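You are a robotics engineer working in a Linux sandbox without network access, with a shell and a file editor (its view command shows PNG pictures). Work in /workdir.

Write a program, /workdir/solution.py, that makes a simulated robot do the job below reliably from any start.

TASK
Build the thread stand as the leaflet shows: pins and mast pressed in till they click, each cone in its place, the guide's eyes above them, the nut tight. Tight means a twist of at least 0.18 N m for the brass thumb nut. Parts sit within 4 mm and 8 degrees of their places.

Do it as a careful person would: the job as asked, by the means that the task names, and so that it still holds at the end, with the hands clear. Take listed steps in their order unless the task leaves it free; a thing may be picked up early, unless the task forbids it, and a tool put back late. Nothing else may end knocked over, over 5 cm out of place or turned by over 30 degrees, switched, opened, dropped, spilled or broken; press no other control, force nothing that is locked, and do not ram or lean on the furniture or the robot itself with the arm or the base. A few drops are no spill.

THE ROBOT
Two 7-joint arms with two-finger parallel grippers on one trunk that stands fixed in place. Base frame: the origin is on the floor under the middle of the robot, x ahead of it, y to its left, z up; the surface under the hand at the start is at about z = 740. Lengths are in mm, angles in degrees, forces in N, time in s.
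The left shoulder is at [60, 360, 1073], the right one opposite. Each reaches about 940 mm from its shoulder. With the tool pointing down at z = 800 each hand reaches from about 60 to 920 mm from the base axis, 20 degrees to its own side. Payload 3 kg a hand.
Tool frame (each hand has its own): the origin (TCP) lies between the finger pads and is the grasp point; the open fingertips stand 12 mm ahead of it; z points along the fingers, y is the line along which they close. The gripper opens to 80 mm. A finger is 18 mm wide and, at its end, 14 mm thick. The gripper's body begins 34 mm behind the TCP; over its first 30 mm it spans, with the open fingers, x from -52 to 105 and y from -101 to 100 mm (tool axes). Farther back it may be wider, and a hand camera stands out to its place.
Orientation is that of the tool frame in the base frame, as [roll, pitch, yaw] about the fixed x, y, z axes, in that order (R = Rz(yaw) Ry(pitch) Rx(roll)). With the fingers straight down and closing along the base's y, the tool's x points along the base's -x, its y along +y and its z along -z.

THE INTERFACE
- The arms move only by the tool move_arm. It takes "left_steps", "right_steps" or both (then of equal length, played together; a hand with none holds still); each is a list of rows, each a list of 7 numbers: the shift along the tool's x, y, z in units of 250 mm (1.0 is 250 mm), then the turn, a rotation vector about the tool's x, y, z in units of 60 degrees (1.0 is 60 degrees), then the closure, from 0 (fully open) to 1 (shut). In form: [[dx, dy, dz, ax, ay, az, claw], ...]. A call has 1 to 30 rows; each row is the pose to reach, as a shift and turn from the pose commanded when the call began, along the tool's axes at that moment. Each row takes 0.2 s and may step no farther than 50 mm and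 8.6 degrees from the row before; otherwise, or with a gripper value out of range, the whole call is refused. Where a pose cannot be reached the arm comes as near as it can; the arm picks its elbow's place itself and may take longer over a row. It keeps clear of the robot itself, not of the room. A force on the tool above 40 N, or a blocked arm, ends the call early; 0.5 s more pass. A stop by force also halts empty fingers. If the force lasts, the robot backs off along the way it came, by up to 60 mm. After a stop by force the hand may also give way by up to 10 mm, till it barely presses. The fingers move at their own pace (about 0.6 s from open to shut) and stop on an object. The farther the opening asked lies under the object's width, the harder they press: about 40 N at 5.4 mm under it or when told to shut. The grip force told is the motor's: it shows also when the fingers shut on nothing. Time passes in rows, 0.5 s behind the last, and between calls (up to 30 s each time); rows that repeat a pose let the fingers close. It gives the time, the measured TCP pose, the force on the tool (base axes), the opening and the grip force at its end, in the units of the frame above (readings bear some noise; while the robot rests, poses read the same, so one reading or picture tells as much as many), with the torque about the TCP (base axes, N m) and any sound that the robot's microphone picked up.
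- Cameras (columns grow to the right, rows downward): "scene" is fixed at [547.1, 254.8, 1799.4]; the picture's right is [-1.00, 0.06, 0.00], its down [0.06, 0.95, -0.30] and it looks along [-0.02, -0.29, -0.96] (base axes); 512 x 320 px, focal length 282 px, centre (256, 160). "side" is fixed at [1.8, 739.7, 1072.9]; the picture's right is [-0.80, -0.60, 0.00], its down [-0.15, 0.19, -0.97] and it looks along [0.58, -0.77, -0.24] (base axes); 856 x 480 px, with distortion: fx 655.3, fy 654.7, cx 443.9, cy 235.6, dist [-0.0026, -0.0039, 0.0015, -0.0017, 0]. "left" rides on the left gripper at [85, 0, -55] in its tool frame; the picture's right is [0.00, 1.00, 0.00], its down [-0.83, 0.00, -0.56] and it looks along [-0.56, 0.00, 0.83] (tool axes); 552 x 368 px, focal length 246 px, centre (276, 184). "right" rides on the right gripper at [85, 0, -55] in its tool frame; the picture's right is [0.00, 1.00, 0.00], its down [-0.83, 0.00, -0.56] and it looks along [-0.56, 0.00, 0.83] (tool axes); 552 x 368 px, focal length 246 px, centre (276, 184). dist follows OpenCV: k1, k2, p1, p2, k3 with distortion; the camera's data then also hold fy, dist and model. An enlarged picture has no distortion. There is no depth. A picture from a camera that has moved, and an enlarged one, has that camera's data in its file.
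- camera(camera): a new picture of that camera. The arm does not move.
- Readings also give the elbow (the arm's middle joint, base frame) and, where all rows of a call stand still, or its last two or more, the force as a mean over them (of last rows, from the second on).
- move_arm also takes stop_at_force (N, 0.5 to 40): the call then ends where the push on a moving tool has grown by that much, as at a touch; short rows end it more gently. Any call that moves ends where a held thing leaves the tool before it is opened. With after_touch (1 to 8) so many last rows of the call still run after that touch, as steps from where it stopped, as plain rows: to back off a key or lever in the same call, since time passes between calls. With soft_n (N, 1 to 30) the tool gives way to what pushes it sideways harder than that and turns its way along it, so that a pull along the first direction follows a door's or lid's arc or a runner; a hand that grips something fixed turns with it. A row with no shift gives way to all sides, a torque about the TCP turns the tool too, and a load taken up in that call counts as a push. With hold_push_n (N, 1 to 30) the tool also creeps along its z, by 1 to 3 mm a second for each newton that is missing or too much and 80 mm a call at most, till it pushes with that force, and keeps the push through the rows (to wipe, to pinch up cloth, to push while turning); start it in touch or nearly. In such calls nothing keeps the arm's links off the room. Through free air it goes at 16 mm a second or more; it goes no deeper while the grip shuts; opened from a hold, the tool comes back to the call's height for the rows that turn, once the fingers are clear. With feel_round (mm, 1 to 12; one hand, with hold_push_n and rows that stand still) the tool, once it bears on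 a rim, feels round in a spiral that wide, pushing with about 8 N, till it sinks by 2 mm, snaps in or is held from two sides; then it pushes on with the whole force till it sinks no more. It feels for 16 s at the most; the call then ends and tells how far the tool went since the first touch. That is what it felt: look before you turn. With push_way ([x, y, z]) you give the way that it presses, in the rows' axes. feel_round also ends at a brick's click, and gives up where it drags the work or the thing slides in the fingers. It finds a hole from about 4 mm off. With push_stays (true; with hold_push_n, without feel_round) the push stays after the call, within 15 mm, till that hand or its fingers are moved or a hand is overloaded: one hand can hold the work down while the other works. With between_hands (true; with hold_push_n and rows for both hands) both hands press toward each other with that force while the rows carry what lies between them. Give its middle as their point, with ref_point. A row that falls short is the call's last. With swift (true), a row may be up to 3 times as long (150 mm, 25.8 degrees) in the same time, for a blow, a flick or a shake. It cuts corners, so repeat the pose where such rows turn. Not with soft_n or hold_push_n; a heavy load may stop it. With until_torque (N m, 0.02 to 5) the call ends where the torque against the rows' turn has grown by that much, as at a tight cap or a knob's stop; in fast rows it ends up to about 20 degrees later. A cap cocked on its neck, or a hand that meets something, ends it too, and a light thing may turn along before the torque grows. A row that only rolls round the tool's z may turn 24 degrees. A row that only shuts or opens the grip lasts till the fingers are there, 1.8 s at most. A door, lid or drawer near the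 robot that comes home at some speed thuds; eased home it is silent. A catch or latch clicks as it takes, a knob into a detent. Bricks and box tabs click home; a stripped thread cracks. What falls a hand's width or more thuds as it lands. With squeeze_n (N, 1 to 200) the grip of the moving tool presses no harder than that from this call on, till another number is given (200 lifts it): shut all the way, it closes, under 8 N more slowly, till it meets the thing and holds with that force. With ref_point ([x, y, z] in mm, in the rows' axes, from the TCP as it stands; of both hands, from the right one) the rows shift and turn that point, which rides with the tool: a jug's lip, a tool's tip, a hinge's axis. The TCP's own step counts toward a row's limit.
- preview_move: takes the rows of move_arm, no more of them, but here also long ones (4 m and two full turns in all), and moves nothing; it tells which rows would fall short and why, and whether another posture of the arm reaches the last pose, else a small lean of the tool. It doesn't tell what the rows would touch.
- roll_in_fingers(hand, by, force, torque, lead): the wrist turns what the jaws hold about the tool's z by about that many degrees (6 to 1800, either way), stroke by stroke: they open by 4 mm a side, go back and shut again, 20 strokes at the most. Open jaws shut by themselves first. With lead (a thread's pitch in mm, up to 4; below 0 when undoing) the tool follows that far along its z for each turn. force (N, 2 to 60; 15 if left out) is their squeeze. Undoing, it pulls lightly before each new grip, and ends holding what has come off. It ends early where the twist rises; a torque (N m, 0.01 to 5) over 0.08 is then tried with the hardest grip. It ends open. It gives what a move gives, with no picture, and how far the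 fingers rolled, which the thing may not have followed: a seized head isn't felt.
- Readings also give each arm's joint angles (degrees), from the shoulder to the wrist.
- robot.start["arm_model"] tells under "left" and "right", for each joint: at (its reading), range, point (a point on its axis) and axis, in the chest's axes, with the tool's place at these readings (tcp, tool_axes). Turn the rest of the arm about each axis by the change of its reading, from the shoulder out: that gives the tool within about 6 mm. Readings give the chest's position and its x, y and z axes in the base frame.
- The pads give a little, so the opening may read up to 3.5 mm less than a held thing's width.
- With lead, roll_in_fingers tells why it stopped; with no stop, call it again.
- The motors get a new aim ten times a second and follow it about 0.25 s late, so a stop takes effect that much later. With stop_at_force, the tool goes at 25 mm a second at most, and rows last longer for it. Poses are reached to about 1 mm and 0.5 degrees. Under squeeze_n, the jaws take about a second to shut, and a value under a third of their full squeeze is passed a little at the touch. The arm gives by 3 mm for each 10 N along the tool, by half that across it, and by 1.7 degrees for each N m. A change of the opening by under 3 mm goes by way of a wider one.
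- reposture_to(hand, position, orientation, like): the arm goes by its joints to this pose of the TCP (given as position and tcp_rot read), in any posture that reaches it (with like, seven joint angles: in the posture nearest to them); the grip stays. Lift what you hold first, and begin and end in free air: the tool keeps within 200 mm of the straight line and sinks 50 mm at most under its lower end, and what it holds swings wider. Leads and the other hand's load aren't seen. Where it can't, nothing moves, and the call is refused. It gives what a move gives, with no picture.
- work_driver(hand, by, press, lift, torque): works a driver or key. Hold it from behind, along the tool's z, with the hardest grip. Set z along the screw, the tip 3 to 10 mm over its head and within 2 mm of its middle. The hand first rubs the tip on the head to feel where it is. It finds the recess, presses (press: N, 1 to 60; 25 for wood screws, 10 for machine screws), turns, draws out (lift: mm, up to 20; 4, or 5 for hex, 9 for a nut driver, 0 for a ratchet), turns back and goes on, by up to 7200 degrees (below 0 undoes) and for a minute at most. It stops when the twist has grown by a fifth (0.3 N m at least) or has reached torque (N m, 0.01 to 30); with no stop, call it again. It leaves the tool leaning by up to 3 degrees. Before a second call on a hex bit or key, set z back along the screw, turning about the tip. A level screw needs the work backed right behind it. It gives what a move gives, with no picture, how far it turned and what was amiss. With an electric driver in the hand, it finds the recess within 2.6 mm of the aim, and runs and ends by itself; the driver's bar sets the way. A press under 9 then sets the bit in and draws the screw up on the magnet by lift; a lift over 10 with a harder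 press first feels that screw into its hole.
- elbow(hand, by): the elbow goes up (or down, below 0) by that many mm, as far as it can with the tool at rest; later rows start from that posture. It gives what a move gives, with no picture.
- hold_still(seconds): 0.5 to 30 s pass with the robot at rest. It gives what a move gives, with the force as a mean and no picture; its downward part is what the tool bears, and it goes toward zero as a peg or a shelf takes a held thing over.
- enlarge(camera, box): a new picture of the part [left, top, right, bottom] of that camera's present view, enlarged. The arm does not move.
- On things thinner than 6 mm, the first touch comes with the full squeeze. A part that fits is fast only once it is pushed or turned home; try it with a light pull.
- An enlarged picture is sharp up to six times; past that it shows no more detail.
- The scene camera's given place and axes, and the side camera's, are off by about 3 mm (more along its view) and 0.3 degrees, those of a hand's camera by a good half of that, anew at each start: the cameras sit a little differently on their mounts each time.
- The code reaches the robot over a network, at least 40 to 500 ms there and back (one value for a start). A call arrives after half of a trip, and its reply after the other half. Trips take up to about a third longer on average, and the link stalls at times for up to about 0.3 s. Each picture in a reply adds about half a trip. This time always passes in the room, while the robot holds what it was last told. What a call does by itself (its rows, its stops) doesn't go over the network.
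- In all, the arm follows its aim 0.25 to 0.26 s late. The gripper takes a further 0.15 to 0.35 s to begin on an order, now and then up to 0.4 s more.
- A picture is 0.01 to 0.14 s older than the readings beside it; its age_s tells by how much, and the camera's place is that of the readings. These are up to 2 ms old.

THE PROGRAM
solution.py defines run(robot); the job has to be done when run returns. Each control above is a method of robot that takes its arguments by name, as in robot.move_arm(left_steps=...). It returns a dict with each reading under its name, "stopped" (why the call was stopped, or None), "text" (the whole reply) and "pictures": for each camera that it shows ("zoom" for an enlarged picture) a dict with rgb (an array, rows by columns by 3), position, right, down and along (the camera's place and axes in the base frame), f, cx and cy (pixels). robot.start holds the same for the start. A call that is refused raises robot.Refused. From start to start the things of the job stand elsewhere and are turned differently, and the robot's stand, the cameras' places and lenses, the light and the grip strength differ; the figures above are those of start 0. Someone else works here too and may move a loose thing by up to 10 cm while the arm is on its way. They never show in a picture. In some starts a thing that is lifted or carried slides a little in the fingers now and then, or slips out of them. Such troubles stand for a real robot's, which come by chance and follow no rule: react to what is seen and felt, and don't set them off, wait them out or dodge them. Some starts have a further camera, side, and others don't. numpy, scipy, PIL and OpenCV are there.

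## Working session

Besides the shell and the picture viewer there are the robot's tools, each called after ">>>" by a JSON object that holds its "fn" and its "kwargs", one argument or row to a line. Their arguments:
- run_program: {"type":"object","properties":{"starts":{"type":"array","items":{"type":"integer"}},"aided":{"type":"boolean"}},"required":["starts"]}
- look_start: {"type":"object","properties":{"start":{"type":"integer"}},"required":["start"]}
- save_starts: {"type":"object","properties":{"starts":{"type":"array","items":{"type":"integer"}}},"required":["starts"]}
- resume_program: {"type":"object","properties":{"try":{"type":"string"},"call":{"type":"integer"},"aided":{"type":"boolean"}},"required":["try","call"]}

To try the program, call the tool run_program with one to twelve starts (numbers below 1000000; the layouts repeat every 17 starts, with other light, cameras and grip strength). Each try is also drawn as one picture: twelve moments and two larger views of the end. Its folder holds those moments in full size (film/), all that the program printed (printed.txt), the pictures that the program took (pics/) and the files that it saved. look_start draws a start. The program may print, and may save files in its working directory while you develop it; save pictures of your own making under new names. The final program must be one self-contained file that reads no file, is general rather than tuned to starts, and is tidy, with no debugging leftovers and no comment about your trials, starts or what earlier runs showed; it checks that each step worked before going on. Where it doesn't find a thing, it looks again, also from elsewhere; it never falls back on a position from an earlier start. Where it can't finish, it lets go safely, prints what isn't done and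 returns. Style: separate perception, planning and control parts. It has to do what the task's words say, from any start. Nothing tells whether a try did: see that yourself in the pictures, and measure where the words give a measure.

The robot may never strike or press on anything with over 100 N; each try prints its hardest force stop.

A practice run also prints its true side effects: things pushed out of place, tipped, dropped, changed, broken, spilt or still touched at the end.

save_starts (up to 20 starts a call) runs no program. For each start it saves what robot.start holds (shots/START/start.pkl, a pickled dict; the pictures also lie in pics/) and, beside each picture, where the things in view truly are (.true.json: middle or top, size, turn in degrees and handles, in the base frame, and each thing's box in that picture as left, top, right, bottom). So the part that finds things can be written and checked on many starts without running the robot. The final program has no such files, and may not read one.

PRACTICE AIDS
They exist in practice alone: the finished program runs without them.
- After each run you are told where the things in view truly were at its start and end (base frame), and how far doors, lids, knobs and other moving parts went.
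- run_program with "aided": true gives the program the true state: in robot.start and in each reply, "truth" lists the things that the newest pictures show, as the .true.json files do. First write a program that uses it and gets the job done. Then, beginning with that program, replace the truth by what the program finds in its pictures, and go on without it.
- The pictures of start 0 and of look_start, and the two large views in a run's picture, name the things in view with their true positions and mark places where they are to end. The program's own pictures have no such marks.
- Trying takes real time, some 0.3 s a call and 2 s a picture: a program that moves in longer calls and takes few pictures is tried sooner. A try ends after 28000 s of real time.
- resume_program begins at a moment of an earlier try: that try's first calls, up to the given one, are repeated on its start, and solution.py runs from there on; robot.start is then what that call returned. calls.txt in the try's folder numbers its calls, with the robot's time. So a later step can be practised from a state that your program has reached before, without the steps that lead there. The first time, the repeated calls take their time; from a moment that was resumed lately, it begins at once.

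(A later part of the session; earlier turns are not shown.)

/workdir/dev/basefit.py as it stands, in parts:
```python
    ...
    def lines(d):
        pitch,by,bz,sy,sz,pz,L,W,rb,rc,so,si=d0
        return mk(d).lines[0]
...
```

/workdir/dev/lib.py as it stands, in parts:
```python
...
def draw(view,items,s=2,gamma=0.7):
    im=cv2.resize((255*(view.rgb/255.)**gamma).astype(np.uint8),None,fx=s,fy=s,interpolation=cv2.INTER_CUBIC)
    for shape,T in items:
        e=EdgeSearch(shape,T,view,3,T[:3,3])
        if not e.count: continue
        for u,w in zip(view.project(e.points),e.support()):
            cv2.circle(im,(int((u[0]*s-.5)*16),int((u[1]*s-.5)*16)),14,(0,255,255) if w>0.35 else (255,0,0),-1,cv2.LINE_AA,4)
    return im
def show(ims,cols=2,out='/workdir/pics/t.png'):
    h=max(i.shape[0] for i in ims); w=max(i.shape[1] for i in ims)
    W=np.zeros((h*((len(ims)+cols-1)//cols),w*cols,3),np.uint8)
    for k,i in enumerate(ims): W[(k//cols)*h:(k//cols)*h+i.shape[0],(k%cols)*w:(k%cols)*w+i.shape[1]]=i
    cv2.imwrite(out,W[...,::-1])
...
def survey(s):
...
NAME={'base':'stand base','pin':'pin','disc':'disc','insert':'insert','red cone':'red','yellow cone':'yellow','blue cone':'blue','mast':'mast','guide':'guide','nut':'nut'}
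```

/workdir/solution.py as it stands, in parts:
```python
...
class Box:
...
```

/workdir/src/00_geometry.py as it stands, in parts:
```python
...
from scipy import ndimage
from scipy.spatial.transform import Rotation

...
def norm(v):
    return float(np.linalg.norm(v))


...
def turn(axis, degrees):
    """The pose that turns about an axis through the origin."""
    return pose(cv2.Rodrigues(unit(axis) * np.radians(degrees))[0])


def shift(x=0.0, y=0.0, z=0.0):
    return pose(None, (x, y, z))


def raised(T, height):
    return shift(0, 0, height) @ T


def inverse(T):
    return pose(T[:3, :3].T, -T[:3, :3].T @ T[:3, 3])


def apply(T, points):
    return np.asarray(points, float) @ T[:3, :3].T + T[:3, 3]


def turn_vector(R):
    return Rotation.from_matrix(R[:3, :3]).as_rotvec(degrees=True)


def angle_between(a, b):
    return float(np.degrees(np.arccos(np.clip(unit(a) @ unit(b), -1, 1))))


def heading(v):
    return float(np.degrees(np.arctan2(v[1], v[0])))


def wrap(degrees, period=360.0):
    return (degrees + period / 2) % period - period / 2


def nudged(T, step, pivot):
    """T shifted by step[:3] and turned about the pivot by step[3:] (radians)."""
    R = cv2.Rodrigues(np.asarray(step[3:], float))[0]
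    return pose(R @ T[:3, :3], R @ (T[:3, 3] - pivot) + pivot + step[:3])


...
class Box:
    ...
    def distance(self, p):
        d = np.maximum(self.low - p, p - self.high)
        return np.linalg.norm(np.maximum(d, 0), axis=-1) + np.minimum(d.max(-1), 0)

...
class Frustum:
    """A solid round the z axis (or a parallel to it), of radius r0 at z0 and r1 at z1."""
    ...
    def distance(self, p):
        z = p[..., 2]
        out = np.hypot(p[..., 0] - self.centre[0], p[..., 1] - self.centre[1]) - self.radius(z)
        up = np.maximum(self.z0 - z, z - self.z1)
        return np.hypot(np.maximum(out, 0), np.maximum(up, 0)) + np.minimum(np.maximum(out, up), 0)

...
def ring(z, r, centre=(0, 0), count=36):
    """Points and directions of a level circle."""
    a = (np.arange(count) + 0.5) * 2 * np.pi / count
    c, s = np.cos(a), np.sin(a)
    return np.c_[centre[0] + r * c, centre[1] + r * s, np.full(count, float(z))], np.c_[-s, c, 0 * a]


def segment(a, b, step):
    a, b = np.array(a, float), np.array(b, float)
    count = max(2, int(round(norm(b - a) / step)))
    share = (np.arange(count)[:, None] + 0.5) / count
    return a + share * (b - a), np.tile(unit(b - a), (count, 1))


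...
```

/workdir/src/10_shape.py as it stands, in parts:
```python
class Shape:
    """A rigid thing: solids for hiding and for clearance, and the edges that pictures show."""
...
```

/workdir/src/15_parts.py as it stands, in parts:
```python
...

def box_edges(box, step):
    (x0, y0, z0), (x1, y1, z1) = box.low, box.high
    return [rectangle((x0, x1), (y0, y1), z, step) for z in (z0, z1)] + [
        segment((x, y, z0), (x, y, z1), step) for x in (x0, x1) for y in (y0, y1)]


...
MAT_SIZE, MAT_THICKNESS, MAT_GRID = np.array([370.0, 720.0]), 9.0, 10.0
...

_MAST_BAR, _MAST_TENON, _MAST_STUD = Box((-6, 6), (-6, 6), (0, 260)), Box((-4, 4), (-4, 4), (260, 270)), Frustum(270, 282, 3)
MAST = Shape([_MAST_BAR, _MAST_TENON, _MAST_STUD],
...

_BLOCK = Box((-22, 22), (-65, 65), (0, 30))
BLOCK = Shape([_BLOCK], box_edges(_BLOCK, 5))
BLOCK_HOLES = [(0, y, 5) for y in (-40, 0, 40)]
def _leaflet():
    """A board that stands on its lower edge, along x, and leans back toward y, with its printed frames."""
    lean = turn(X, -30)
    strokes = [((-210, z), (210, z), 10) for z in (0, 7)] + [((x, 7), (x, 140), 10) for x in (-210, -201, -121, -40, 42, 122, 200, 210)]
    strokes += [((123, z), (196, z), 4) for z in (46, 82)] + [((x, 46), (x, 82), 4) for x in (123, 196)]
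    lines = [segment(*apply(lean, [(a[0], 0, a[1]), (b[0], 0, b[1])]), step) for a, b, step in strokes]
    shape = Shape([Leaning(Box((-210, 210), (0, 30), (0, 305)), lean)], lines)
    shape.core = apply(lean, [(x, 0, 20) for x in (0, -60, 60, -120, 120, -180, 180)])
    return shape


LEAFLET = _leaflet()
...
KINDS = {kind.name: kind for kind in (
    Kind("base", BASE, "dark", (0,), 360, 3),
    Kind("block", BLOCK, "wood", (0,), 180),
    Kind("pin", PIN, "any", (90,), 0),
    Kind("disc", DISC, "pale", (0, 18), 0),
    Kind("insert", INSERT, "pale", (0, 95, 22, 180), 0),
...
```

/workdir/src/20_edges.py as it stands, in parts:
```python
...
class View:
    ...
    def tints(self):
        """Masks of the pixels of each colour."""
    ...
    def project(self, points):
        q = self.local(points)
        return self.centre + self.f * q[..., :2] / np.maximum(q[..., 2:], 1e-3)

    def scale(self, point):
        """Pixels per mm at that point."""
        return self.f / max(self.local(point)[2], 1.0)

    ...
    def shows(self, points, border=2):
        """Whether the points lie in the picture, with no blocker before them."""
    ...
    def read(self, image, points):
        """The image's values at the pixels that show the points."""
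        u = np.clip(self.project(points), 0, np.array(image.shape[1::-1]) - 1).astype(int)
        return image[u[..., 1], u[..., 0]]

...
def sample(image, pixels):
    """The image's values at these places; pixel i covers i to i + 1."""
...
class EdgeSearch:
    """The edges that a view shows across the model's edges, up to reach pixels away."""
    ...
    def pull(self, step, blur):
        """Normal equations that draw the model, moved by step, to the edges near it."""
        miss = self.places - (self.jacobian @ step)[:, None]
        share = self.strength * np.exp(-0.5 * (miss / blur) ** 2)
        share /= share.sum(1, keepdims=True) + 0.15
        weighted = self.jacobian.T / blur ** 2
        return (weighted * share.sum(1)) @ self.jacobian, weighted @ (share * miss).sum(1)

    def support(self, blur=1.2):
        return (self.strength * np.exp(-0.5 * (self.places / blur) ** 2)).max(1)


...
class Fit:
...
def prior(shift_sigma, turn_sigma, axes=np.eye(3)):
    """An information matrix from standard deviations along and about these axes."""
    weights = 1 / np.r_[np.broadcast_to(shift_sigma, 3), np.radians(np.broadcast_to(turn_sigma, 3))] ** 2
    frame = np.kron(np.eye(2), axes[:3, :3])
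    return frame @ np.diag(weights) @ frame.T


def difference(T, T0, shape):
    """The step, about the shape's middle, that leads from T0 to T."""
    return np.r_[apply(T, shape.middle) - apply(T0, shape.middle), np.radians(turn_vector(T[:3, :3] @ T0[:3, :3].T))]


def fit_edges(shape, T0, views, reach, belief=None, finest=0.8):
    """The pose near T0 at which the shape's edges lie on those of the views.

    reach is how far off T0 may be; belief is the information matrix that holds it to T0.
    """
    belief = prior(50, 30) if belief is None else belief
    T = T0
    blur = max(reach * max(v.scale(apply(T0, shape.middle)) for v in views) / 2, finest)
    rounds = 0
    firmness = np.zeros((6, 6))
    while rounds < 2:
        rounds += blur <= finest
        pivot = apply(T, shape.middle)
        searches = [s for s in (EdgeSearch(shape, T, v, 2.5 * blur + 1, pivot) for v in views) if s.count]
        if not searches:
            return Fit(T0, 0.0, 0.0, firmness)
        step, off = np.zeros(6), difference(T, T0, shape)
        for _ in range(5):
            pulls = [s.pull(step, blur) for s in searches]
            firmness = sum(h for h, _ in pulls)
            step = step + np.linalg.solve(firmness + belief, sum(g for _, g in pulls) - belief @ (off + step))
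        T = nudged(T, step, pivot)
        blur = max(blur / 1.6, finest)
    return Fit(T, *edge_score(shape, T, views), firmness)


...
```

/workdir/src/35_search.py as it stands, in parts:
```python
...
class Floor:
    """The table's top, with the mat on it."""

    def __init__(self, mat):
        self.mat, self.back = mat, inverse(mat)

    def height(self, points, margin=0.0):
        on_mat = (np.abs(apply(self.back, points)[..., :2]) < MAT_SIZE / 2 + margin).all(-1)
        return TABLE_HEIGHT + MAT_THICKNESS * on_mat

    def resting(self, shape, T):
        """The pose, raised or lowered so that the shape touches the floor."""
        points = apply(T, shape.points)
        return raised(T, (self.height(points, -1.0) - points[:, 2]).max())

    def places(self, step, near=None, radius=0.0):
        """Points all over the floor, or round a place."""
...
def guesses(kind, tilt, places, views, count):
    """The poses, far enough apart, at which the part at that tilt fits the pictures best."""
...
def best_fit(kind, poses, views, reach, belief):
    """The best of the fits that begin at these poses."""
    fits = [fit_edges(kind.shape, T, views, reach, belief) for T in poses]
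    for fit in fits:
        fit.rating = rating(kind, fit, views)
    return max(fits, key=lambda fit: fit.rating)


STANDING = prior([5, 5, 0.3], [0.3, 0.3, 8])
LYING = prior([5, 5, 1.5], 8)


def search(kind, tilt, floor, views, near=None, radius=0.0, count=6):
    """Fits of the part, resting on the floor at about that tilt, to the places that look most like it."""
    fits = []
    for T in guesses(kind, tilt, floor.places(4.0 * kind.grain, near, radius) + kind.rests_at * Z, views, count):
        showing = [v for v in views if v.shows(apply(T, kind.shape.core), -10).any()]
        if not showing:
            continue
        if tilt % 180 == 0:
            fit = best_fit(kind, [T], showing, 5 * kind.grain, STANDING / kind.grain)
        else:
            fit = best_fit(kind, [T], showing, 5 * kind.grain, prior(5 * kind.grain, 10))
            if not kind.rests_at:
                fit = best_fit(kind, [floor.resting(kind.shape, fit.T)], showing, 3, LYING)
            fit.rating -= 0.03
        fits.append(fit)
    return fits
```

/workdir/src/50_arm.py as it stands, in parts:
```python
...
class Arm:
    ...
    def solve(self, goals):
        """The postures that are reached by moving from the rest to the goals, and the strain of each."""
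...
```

View /workdir/pics/t.png

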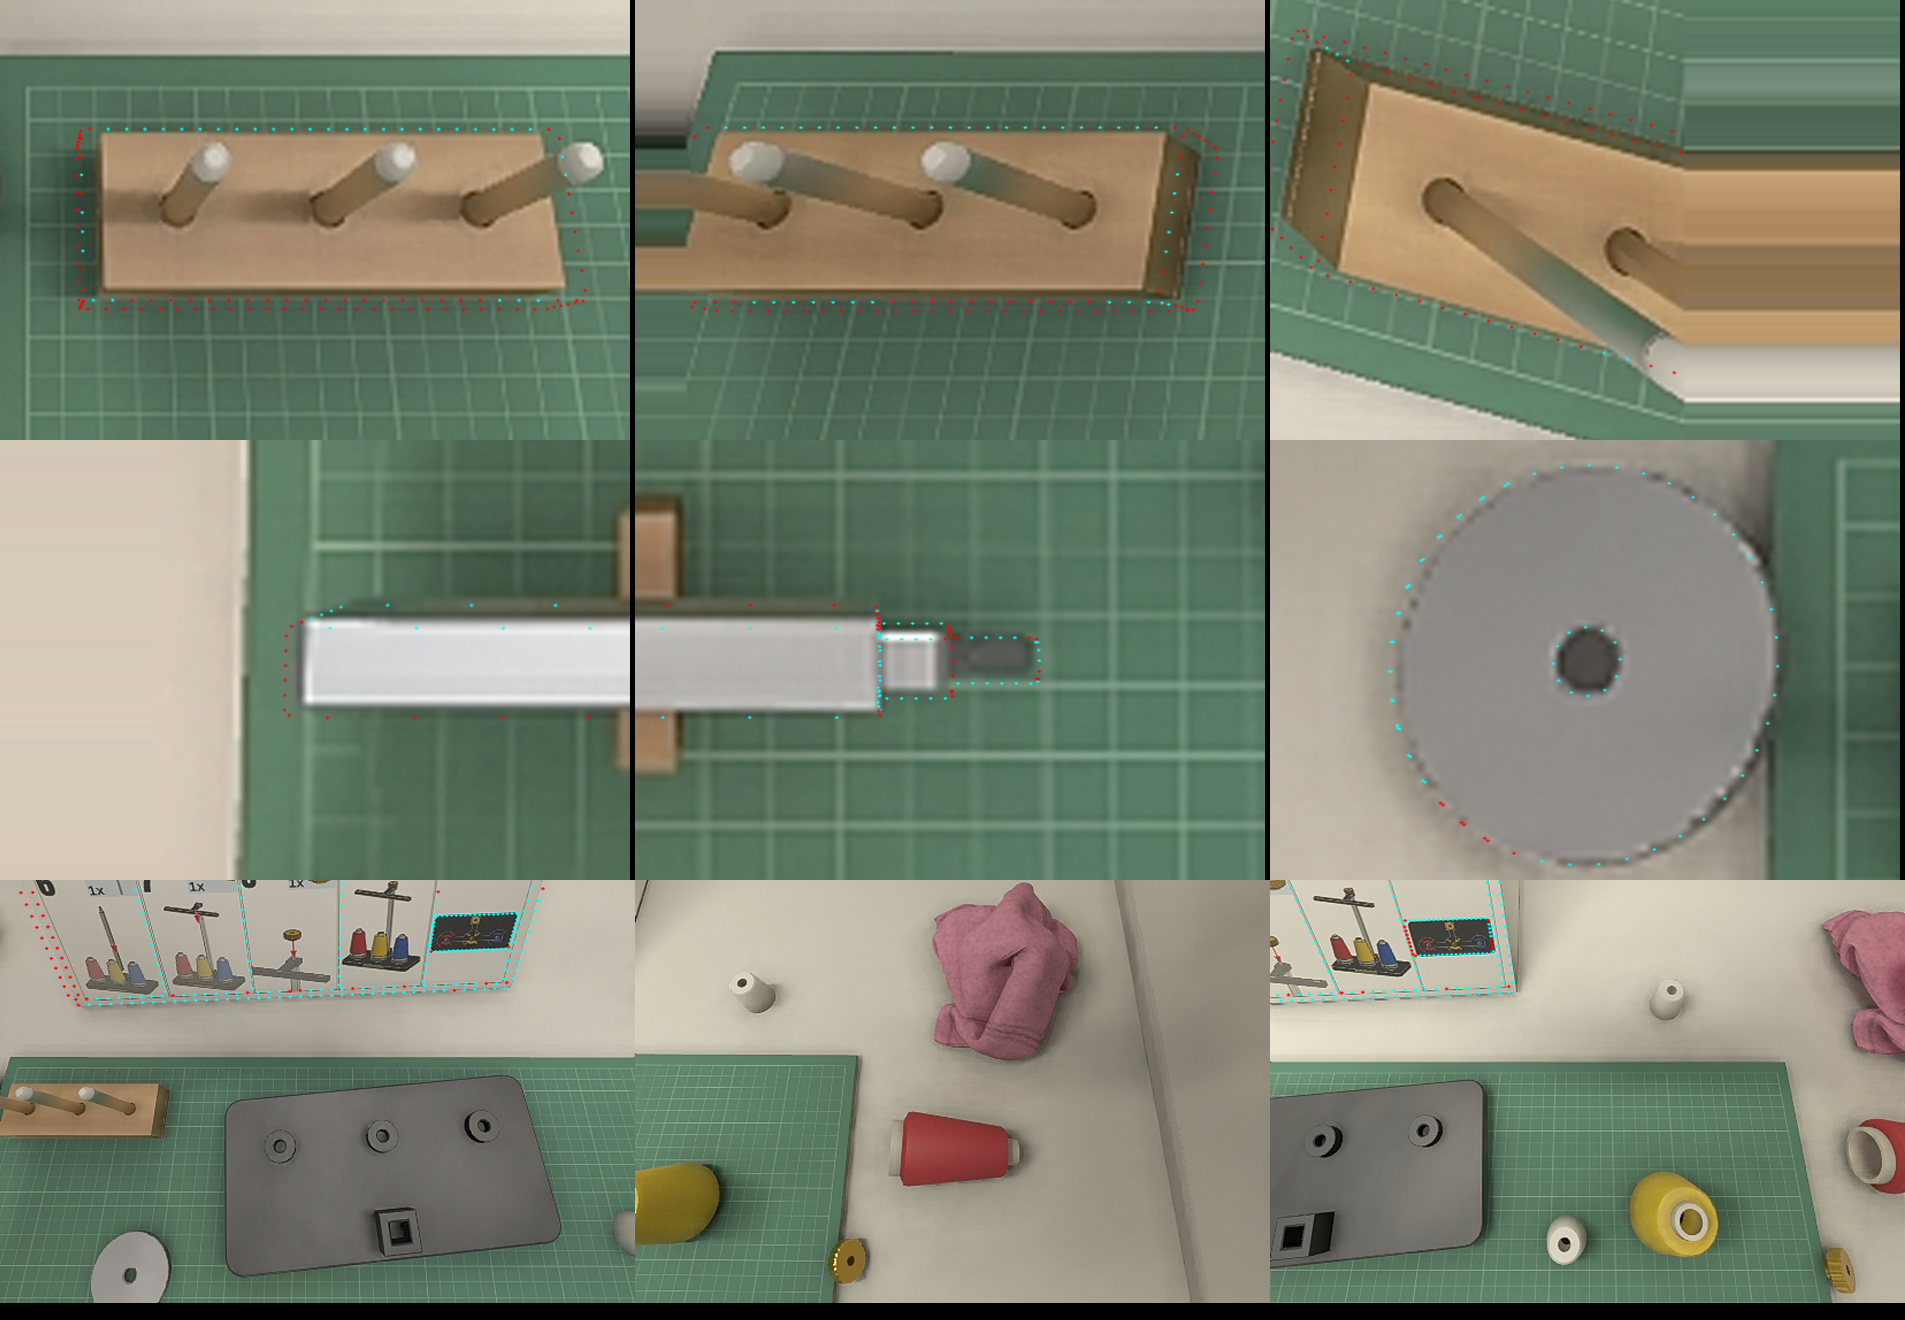

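```bash
cd /workdir; python3 - <<'E'
p='/workdir/src/15_parts.py'; s=open(p).read()
s=s.replace("Box((-22, 22), (-65, 65), (0, 30))","Box((-20, 20), (-60, 60), (0, 30))")
a=s.index('_MAST_BAR, '); b=s.index('EYES = ')
s=s[:a]+'''_STUD = Frustum(270, 281, 2.9)
MAST = Shape([Box((-6, 6), (-6, 6), (1.5, 260)), Box((-4, 4), (-4, 4), (260, 269)), _STUD],
             box_edges(Box((-6, 6), (-6, 6), (1.5, 260)), 2, 12) + box_edges(Box((-4, 4), (-4, 4), (260, 269)), 2, 2)
             + [ring(282, 2.2, count=12)], [_STUD], 1.5)

'''+s[b:]
s=s.replace("def box_edges(box, step):","def box_edges(box, step, upright_step):").replace("segment((x, y, z0), (x, y, z1), step) for","segment((x, y, z0), (x, y, z1), upright_step) for").replace("box_edges(_BLOCK, 5)","box_edges(_BLOCK, 5, 5)")
open(p,'w').write(s)
p='/workdir/src/20_edges.py'; s=open(p).read()
s=s.replace('''        weighted = self.jacobian.T / blur ** 2
''','''        weighted = self.jacobian.T * min(1.0, 25 / self.count) / blur ** 2
''')
s=s.replace('''    def support(self, blur=1.2):
        return''','''    def support(self, blur):
        return''')
a=s.index("def fit_edges")
s=s[:a]+'''def fit_edges(shape, T0, views, reach, belief, finest=0.3):
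    """The pose near T0 at which the shape's edges lie on those of the views.

    reach is how far off T0 may be; belief is the information matrix that holds it to T0.
    """
    scales = [v.scale(apply(T0, shape.middle)) for v in views]
    finest = max(finest, 0.8 / max(scales))
    rounds = int(np.ceil(np.log(max(reach / 2 / finest, 1)) / np.log(1.7)))
    T, firmness = T0, np.zeros((6, 6))
    for blur in [*np.geomspace(max(reach / 2, finest), finest, rounds + 1), finest]:
        pivot, blurs = apply(T, shape.middle), np.maximum(blur * np.array(scales), 0.8)
        searches = [(EdgeSearch(shape, T, v, 2.5 * b + 1, pivot), b) for v, b in zip(views, blurs)]
        if not any(s.count for s, _ in searches):
            return Fit(T0, 0.0, 0.0, firmness)
        step, off = np.zeros(6), difference(T, T0, shape)
        for _ in range(5):
            pulls = [s.pull(step, b) for s, b in searches if s.count]
            firmness = sum(h for h, _ in pulls)
            step = step + np.linalg.solve(firmness + belief, sum(g for _, g in pulls) - belief @ (off + step))
        T = nudged(T, step, pivot)
    return Fit(T, *edge_score(shape, T, views), firmness)


def edge_score(shape, T, views):
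    blurs = [max(1.2, 0.5 * v.scale(apply(T, shape.middle))) for v in views]
    searches = [EdgeSearch(shape, T, v, 2.5 * blur, T[:3, 3]) for v, blur in zip(views, blurs)]
    count = sum(s.count for s in searches)
    support = sum(s.support(blur).sum() for s, blur in zip(searches, blurs) if s.count)
    return support / (count + 5), count / max(sum(s.expected for s in searches), 1)
'''
open(p,'w').write(s)
p='/workdir/src/35_search.py'; s=open(p).read()
s=s.replace("        if tilt % 180 == 0:\n            fit","        if kind.symmetry or tilt % 180 == 0:\n            fit")
s=s.replace('''            if not kind.rests_at:
                fit = best_fit(kind, [floor.resting(kind.shape, fit.T)], showing, 3, LYING)
''','''            fit = best_fit(kind, [floor.resting(kind.shape, fit.T)], showing, 3, LYING)
''').replace("STANDING / kind.grain)","prior([reach, reach, 0.3], [0.2, 0.2, 8]))").replace("showing, 5 * kind.grain,","showing, reach,").replace("prior(5 * kind.grain, 10)","prior(reach, 10)").replace("    fits = []\n    for T in guesses","    fits, reach = [], 5 * kind.grain\n    for T in guesses")
s=s.replace('''STANDING = prior([5, 5, 0.3], [0.3, 0.3, 8])
LYING = prior([5, 5, 1.5], 8)


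''','').replace("LYING)","prior([5, 5, 1], 8))")
open(p,'w').write(s)
E
sed -i 's/e.support()/e.support(max(1.2,.5*view.scale(T[:3,3])))/' dev/lib.py
cat > dev/t_leaf3.py <<'E'
exec(open('/workdir/dev/lib.py').read())
k=KINDS['leaflet']; ims=[]
for s in (1,3,4,8,11,13):
    V,floor,truth,d=survey(s); V=[V[i] for i in (1,2,7,8)]
    pl=floor.places(8.); pl=pl[apply(floor.back,pl)[:,0]>190]
    G=[g for g in guesses(k,0,pl,V,40) if abs(heading(g[:3,0])+90)<30][:5]
    f=best_fit(k,G,V,10,prior(20,10)); print(s,apply(floor.back,f.T[:3,3]).round(),f.T[2,3].round(1),round(heading(f.T[:3,0]),1),turn_vector(turn(Z,-heading(f.T[:3,0]))@f.T),round(f.rating,2))
    if s in (1,4):
      for v in (V[1],V[3]):
        z,x=np.meshgrid(np.arange(170,-20,-.5),np.arange(-230,230,.5),indexing='ij'); P=apply(f.T@turn(X,-30),np.stack([x,0*x,z],-1))
        im=sample(v.rgb,v.project(P))*v.shows(P)[...,None].astype(np.uint8)
        for p in apply(turn(X,30),LEAFLET.lines[0]): cv2.circle(im,(int((p[0]+230)*2),int((170-p[2])*2)),1,(255,0,0),-1)
        ims.append(im)
show(ims,2)
E
python3 dev/t_leaf3.py
```

```text
1 [246. 102.  -3.] 745.9 -87.4 [ 1.07  0.3  -0.  ] 0.7
3 [226.  62.  -3.] 746.5 -91.1 [ 1.2   0.09 -0.  ] 0.7
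4 [231. -19.  -7.] 742.3 -90.0 [-0.01 -0.87 -0.  ] 0.56
8 [269. -43.  -5.] 743.6 -89.0 [ 0.79 -0.07  0.  ] 0.68
11 [236. -47.  -5.] 743.6 -86.9 [ 0.62 -0.27  0.  ] 0.67
13 [260.  49.  -5.] 744.0 -92.5 [ 1.94 -0.38  0.01] 0.64
```

View /workdir/pics/t.png

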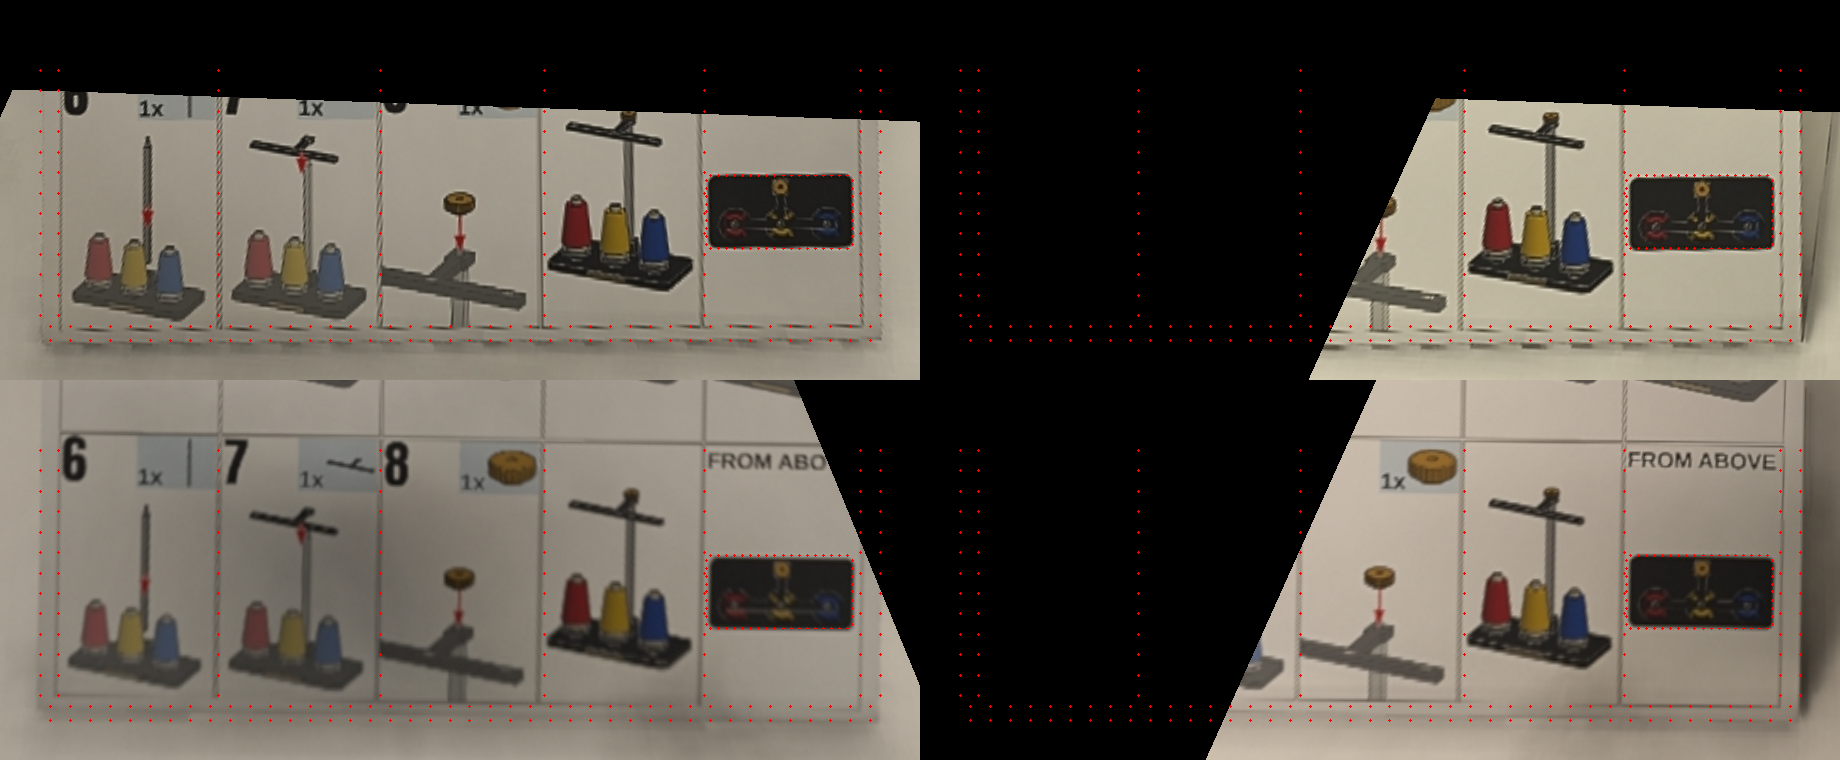

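```bash
cd /workdir; python3 - <<'E'
p='/workdir/src/15_parts.py'; s=open(p).read()
s=s.replace("lean = turn(X, -30)","lean = raised(turn(X, -29), 4)").replace("for z in (0, 7)]","for z in (-2, 7)]").replace("Box((-210, 210), (0, 30), (0, 305))","Box((-210, 210), (0, 8), (-2, 305))")
open(p,'w').write(s)
p='/workdir/src/35_search.py'; s=open(p).read()
s=s.replace("def search(kind, tilt, floor, views, near=None, radius=0.0, count=6):","def search(kind, tilt, floor, places, views, count):").replace("floor.places(4.0 * kind.grain, near, radius) + kind.rests_at * Z","places")
s=s.replace('''    def __init__(self, mat):
        self.mat, self.back = mat, inverse(mat)

    def height(self, points, margin=0.0):
        on_mat = (np.abs(apply(self.back, points)[..., :2]) < MAT_SIZE / 2 + margin).all(-1)
        return TABLE_HEIGHT + MAT_THICKNESS * on_mat
''','''    def __init__(self, mat):
        self.mat = mat
        self.layers = [(inverse(mat), MAT_SIZE / 2, mat[2, 3])]

    def height(self, points, margin=0.0):
        height = np.full(np.shape(points)[:-1], TABLE_HEIGHT)
        for back, half, top in self.layers:
            height[(np.abs(apply(back, points)[..., :2]) < half + margin).all(-1)] = top
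        return height
''')
open(p,'w').write(s)
E
cat > src/40_scene.py <<'E'


# ======================================================================================
# Perception: what is known of the table
# ======================================================================================

SURE, LIKELY = 0.45, 0.3        # ratings of a fit


@dataclass(eq=False)
class Thing:
    kind: Kind
    T: np.ndarray
    rating: float = 1.0
    built_in: bool = False

    @property
    def shape(self):
        return self.kind.shape

    @property
    def middle(self):
        return apply(self.T, self.shape.middle)


class Scene:
    def __init__(self, mat):
        self.floor = Floor(mat)
        self.things = []
        self.clutter = np.zeros((0, 3))

    def all(self, name):
        return [thing for thing in self.things if thing.kind.name == name]

    def blockers(self, but=()):
        return [(thing.T, thing.shape) for thing in self.things if thing not in but]

    def taken(self, points, depth=0.0):
        """Whether the points lie inside a known thing."""
        inside = np.zeros(len(points), bool)
        for thing in self.things:
            close = np.linalg.norm(points - thing.middle, axis=1) < thing.shape.radius - min(depth, 0)
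            inside[close] |= thing.shape.distance(apply(inverse(thing.T), points[close])) < -depth
        return inside

    def candidates(self, kind, views, places=None, count=1, lift=None):
        """Fits of a part that may lie at one of the places and that no known thing explains, the best first."""
        places = self.floor.places(4.0 * kind.grain) if places is None else places
        places = places + Z * (kind.rests_at if lift is None else lift)
        places = places[~self.taken(places + 5 * Z)]
        fits = [fit for tilt in kind.tilts for fit in search(kind, tilt, self.floor, places, views, 5 + count)]
        fits = [fit for fit in fits if fit.rating > LIKELY and self.taken(apply(fit.T, kind.shape.core), -1).mean() < 0.1]
        return sorted(fits, key=lambda fit: -fit.rating)

    def find(self, kind, views, count=1, **options):
        """Adds up to count things of that kind and gives them."""
        found = []
        for fit in self.candidates(kind, views, count=count, **options):
            if len(found) < count and self.taken(apply(fit.T, kind.shape.core), -1).mean() < 0.1:
                found.append(Thing(kind, fit.T, fit.rating))
                self.things.append(found[-1])
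        return found

    def find_clutter(self, views):
        """Fills the room above the table that shows bright colours in every view and is no known thing."""
        places = self.floor.places(8.0)
        points = np.vstack([places + height * Z for height in np.arange(4, 110, 8)])
        points = points[~self.taken(points, -8)]
        votes = np.zeros((2, len(points)))
        for view in views:
            index = np.flatnonzero(view.shows(points))
            bright = cv2.morphologyEx(view.tints["bright"].astype(np.uint8), cv2.MORPH_CLOSE, np.ones((21, 21))) > 0
            known = np.zeros(bright.shape, np.uint8)
            for thing in self.things:
                if thing.kind.name != "leaflet":
                    cv2.fillConvexPoly(known, cv2.convexHull(view.project(apply(thing.T, thing.shape.points)).clip(-2000, 2000).astype(np.int32)), 1)
            unknown = cv2.morphologyEx((bright & (cv2.dilate(known, np.ones((9, 9))) == 0)).astype(np.uint8), cv2.MORPH_OPEN, np.ones((25, 25)))
            votes[0, index] += view.read(unknown, points[index])
            votes[1, index] += ~view.read(bright | (known > 0), points[index])
        grid = ((votes[0] > 0) & (votes[1] == 0))
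        standing = cKDTree(points[grid & (points[:, 2] < TABLE_HEIGHT + 25), :2])
        self.clutter = points[grid][standing.query(points[grid, :2])[0] < 1]
E
sed -i 's/^from scipy.spatial.transform import Rotation/from scipy.spatial import cKDTree\nfrom scipy.spatial.transform import Rotation/' src/00_geometry.py
cat > dev/t_scene.py <<'E'
exec(open('/workdir/dev/lib.py').read())
cv2.setNumThreads(1)
for s in map(int,sys.argv[1:]):
    V,floor,truth,d=survey(s); sc=Scene(floor.mat); t0=time.time(); out=[]
    for name,n in (('base',1),('block',1),('red cone',1),('yellow cone',1),('blue cone',1),('leaflet',1),('mast',1),('guide',1),('disc',3),('insert',3),('nut',1)):
        kind=KINDS[name]; pl=None
        if name=='leaflet': pl=floor.places(8.); pl=pl[apply(inverse(floor.mat),pl)[:,0]>190]
        C=sc.candidates(kind,V,places=pl,count=n); found=[]; nxt=0
        for f in C:
            if sc.taken(apply(f.T,kind.shape.core),-1).mean()<.1:
                if len(found)<n: found.append(Thing(kind,f.T,f.rating)); sc.things.append(found[-1])
                else: nxt=max(nxt,f.rating)
        tr=[o for o in truth if NAME.get(name,'#') in o['name']]; o_=[]
        for f in found:
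            c=f.middle; o=min(tr,key=lambda o:norm(c-o['centre'])) if tr else None
            if o is None: o_.append(f'{f.rating:.2f}'+(f' h{heading(f.T[:3,0]):.0f}' if name=='leaflet' else ''))
            else:
                e=norm(c-o['centre']); te=abs(angle_between(f.T[:3,2],Z)-o['tilt'])
                if kind.symmetry==360: te=abs(wrap(heading(f.T[:3,0])-o['yaw']))
                if name=='mast' and f.T[1,2]>0: te=180
                o_.append(f'{f.rating:.2f}'+(f' E{e:.0f}' if e>2 else '')+(f' T{te:.0f}' if te>3 else ''))
        out.append(name[:4]+' '+','.join(o_)+(' MISSING' if len(found)<n else '')+(f'({nxt:.2f})' if nxt else ''))
        if name=='block': sc.things+=[Thing(KINDS['pin'],found[0].T@shift(*h)) for h in BLOCK_HOLES]
    sc.find_clutter([V[i] for i in (0,1,2,3,6,7,8,9)])
    pickle.dump((sc.floor.mat,[(t.kind.name,t.T) for t in sc.things],sc.clutter),open(f'/workdir/data/scene{s}.pkl','wb'))
    print(s,f'{time.time()-t0:.0f}s',' | '.join(out),len(sc.clutter),flush=True)
E
export OMP_NUM_THREADS=1 OPENBLAS_NUM_THREADS=1; (python3 dev/t_scene.py 0 2 4 6 8 10 12 14 16 > /tmp/a.txt 2>&1 &  python3 dev/t_scene.py 1 3 5 7 9 11 13 15 > /tmp/b.txt 2>&1 &) ; sleep 200; cat /tmp/a.txt /tmp/b.txt
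```

```text
0 63s base 0.61 | bloc 0.67 | red  0.68 | yell 0.55 | blue 0.69 | leaf  MISSING | mast 0.54 | guid 0.68 | disc 0.81,0.70,0.66 | inse 0.69,0.67,0.50(0.33) | nut 0.51(0.34) 6224
2 65s base 0.64 E2 | bloc 0.75 | red  0.72 | yell 0.57 E3 | blue 0.50 | leaf 0.58 h-87(0.52) | mast 0.55 | guid 0.71 | disc 0.79,0.76,0.65 | inse 0.74,0.60,0.58 | nut 0.74 T7 6405
4 58s base 0.64 | bloc 0.76 | red  0.73 | yell 0.69 | blue 0.67 | leaf 0.59 h-90 | mast 0.58 | guid 0.72 | disc 0.80,0.66,0.52 T4 | inse 0.57,0.54,0.51(0.33) | nut 0.56 5833
1 74s base 0.67 | bloc 0.71 | red  0.51 | yell 0.74 | blue 0.74 | leaf 0.64 h-88(0.31) | mast 0.65 | guid 0.76 | disc 0.84,0.63,0.53 E3 T6(0.51) | inse 0.73,0.63,0.54 | nut 0.65(0.33) 6512
3 61s base 0.67 | bloc 0.67 | red  0.73 | yell 0.71 | blue 0.71 | leaf 0.65 h-91 | mast 0.65(0.34) | guid 0.75 | disc 0.86,0.84,0.62 | inse 0.80,0.79,0.74(0.33) | nut 0.72 5991
5 53s base 0.65 | bloc 0.70 | red  0.72 | yell 0.76 | blue 0.60 | leaf 0.66 h-86 | mast 0.60(0.35) | guid 0.75 | disc 0.79,0.64,0.64 | inse 0.79,0.73,0.72(0.32) | nut 0.71(0.32) 6462
```

```bash
cd /workdir; cat /tmp/a.txt /tmp/b.txt | sort -n | tail -11; cat dev/x_phys4.py | tail -25; cat dev/x_phys5.py; grep -i "TEXT" runs/013_start7/log.txt | cut -c1-420 | tail -7
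```

```text
3 61s base 0.67 | bloc 0.67 | red  0.73 | yell 0.71 | blue 0.71 | leaf 0.65 h-91 | mast 0.65(0.34) | guid 0.75 | disc 0.86,0.84,0.62 | inse 0.80,0.79,0.74(0.33) | nut 0.72 5991
4 58s base 0.64 | bloc 0.76 | red  0.73 | yell 0.69 | blue 0.67 | leaf 0.59 h-90 | mast 0.58 | guid 0.72 | disc 0.80,0.66,0.52 T4 | inse 0.57,0.54,0.51(0.33) | nut 0.56 5833
5 53s base 0.65 | bloc 0.70 | red  0.72 | yell 0.76 | blue 0.60 | leaf 0.66 h-86 | mast 0.60(0.35) | guid 0.75 | disc 0.79,0.64,0.64 | inse 0.79,0.73,0.72(0.32) | nut 0.71(0.32) 6462
6 55s base 0.61 | bloc 0.67 | red  0.74 | yell 0.72 | blue 0.69 | leaf 0.62 h-95(0.39) | mast 0.55 E21 T180 | guid 0.73 | disc 0.68,0.63,0.60 E6 T16 | inse 0.76,0.73,0.57(0.36) | nut 0.70(0.34) 5982
7 50s base 0.62 | bloc 0.66 | red  0.74 | yell 0.75 | blue 0.67 | leaf  MISSING | mast 0.58(0.38) | guid 0.69 | disc 0.83,0.82,0.81 | inse 0.74,0.68,0.55(0.33) | nut 0.75 6232
8 55s base 0.67 | bloc 0.76 | red  0.75 | yell 0.73 | blue 0.74 | leaf 0.65 h-89 | mast 0.64 E2 | guid 0.68 | disc 0.75,0.75,0.47 E8 T15 | inse 0.75,0.70,0.56(0.31) | nut 0.69(0.30) 6348
9 44s base 0.68 | bloc 0.77 | red  0.32 E11 | yell 0.70(0.34) | blue 0.67 | leaf 0.31 h93 | mast 0.62 | guid 0.73 | disc 0.86,0.75,0.57 | inse 0.59,0.48,0.37 E389 T104(0.32) | nut 0.74(0.34) 4146
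10 49s base 0.63 | bloc 0.70 | red  0.73 | yell 0.73 | blue 0.66 | leaf  MISSING | mast 0.69 E22 T180(0.35) | guid 0.68 | disc 0.71,0.65,0.54 E8 T18(0.44) | inse 0.69,0.64,0.55(0.44) | nut 0.65 T3 2755
11 62s base 0.69 | bloc 0.80 | red  0.81 | yell 0.75 | blue 0.75 | leaf 0.65 h-87 | mast 0.65 | guid 0.78 | disc 0.83,0.77,0.71 | inse 0.77,0.75,0.68 | nut 0.69 5827
12 49s base 0.71 | bloc 0.81 | red  0.80 | yell 0.76(0.31) | blue 0.63 | leaf  MISSING | mast 0.65 | guid 0.79 | disc 0.86,0.57 E2,0.57 E7 T15 | inse 0.63,0.62,0.58(0.31) | nut 0.73(0.30) 5756
13 47s base 0.61 | bloc 0.72 | red  0.73 | yell 0.69 | blue 0.65 | leaf 0.58 h-93(0.36) | mast 0.65 | guid 0.69 | disc 0.84,0.62,0.52 E5 T10(0.49) | inse 0.68,0.66,0.61 | nut 0.71(0.33) 5993
    r.move(up(G, 60), 10); st(r, 'lifted')
    P = B @ shift(0, 42, 300) @ g
    travel(r, up(P, 4), 1110); settle(r, up(P, 4))
    snap(l, 'guide_obs', tip, 35); tr(body, 'guide'); tr(body, 'mast'); snap(r, 'guide_own', tip, 30)
    for d in range(0, 30, 4):
        s = r.move(up(P, -d), 3, stop_at_force=8); st(r, f'down {d}')
        if s: break
    if d < 20:
        r.play([r.T] * 8, hold_push_n=8, feel_round=4); st(r, 'feel')
    snap(l, 'guide_in', tip, 35); tr(body, 'guide')
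    grip(r, 34); r.move(up(r.T, 50)); snap(l, 'guide_in2', tip - [30, 0, 20], 80); tr(body, 'guide')
    g = shift(0, 0, 17.0) @ DOWN
    G = shift(426, -35, 749) @ turn(Z, 45) @ g
    r.asked_opening = 46
    travel(r, up(G, 50), 1110); settle(r, up(G, 50)); snap(r, 'nut_pre', [426, -35, 756], 30); tr(body, 'nut')
    r.move(G, 15, 1); settle(r, G); grip(r, 0); st(r, 'grip nut')
    P = shift(*tip) @ turn(Z, 0) @ g
    travel(r, up(P, 4), 1110); settle(r, up(P, 4))
    snap(l, 'nut_obs', tip, 25); tr(body, 'nut'); tr(body, 'mast'); snap(r, 'nut_own', tip, 30)
    r.move(up(P, -6), 2, stop_at_force=4); st(r, 'touch'); snap(l, 'nut_touch', tip, 25); tr(body, 'nut')
    for k in range(5):
        body.call('roll_in_fingers', hand='right', by=1800, force=15, torque=0.25, lead=1); st(r, 'roll')
        snap(l, f'nut_roll{k}', tip, 25); tr(body, 'nut')
        if body.readings['stopped']: break
    r.asked_opening = 46; r.move(up(r.T, 50)); snap(l, 'nut_end', tip, 25); tr(body, 'nut')
def run(robot):
    body = Body(robot); l, r = Hand(body, 'left'), Hand(body, 'right')
    tip = np.array([615.4, -50, 1049])
    for z in (1056, 1052):
        G = shift(615.4, -50, z) @ turn(Z, 75) @ DOWN
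        r.asked_opening = 46
        go(r, up(G, 30)); r.move(G, 10, 1); settle(r, G)
        r.play([r.T] * 8); st(r, 'zero')
        grip(r, 0); r.play([r.T] * 8); st(r, 'grip')
        for k in range(6):
            r.play([r.T @ turn(Z, 3)] * 6); st(r, f'turn {k} {heading(r.T[:3,0]):.1f}')
        r.play([r.T @ turn(Z, a) for a in range(2, 41, 2)]); st(r, f'long {heading(r.T[:3,0]):.1f}')
        r.play([r.T @ turn(Z, a) for a in range(2, 31, 2)], until_torque=0.05); st(r, f'until {heading(r.T[:3,0]):.1f}')
        grip(r, 46); r.play([r.T] * 8); st(r, 'open')
        snap(l, f'nut_{z}', tip, 25); tr(body, 'nut'); tr(body, 'guide'); tr(body, 'base')
    for tq in (0.15, 0.2):
        body.call('roll_in_fingers', hand='right', by=120, force=15, torque=tq, lead=1); st(r, 'roll')
    snap(l, f'nut_end', tip, 25); tr(body, 'nut')
    L(body.readings['text'][:1200])
      TEXT fingers rolled: 970.0 | strokes: 6
      TEXT fingers rolled: 900.0 | strokes: 6
      TEXT fingers rolled: 900.0 | strokes: 6
      TEXT fingers rolled: 900.0 | strokes: 6
      TEXT fingers rolled: 900.0 | strokes: 6
```

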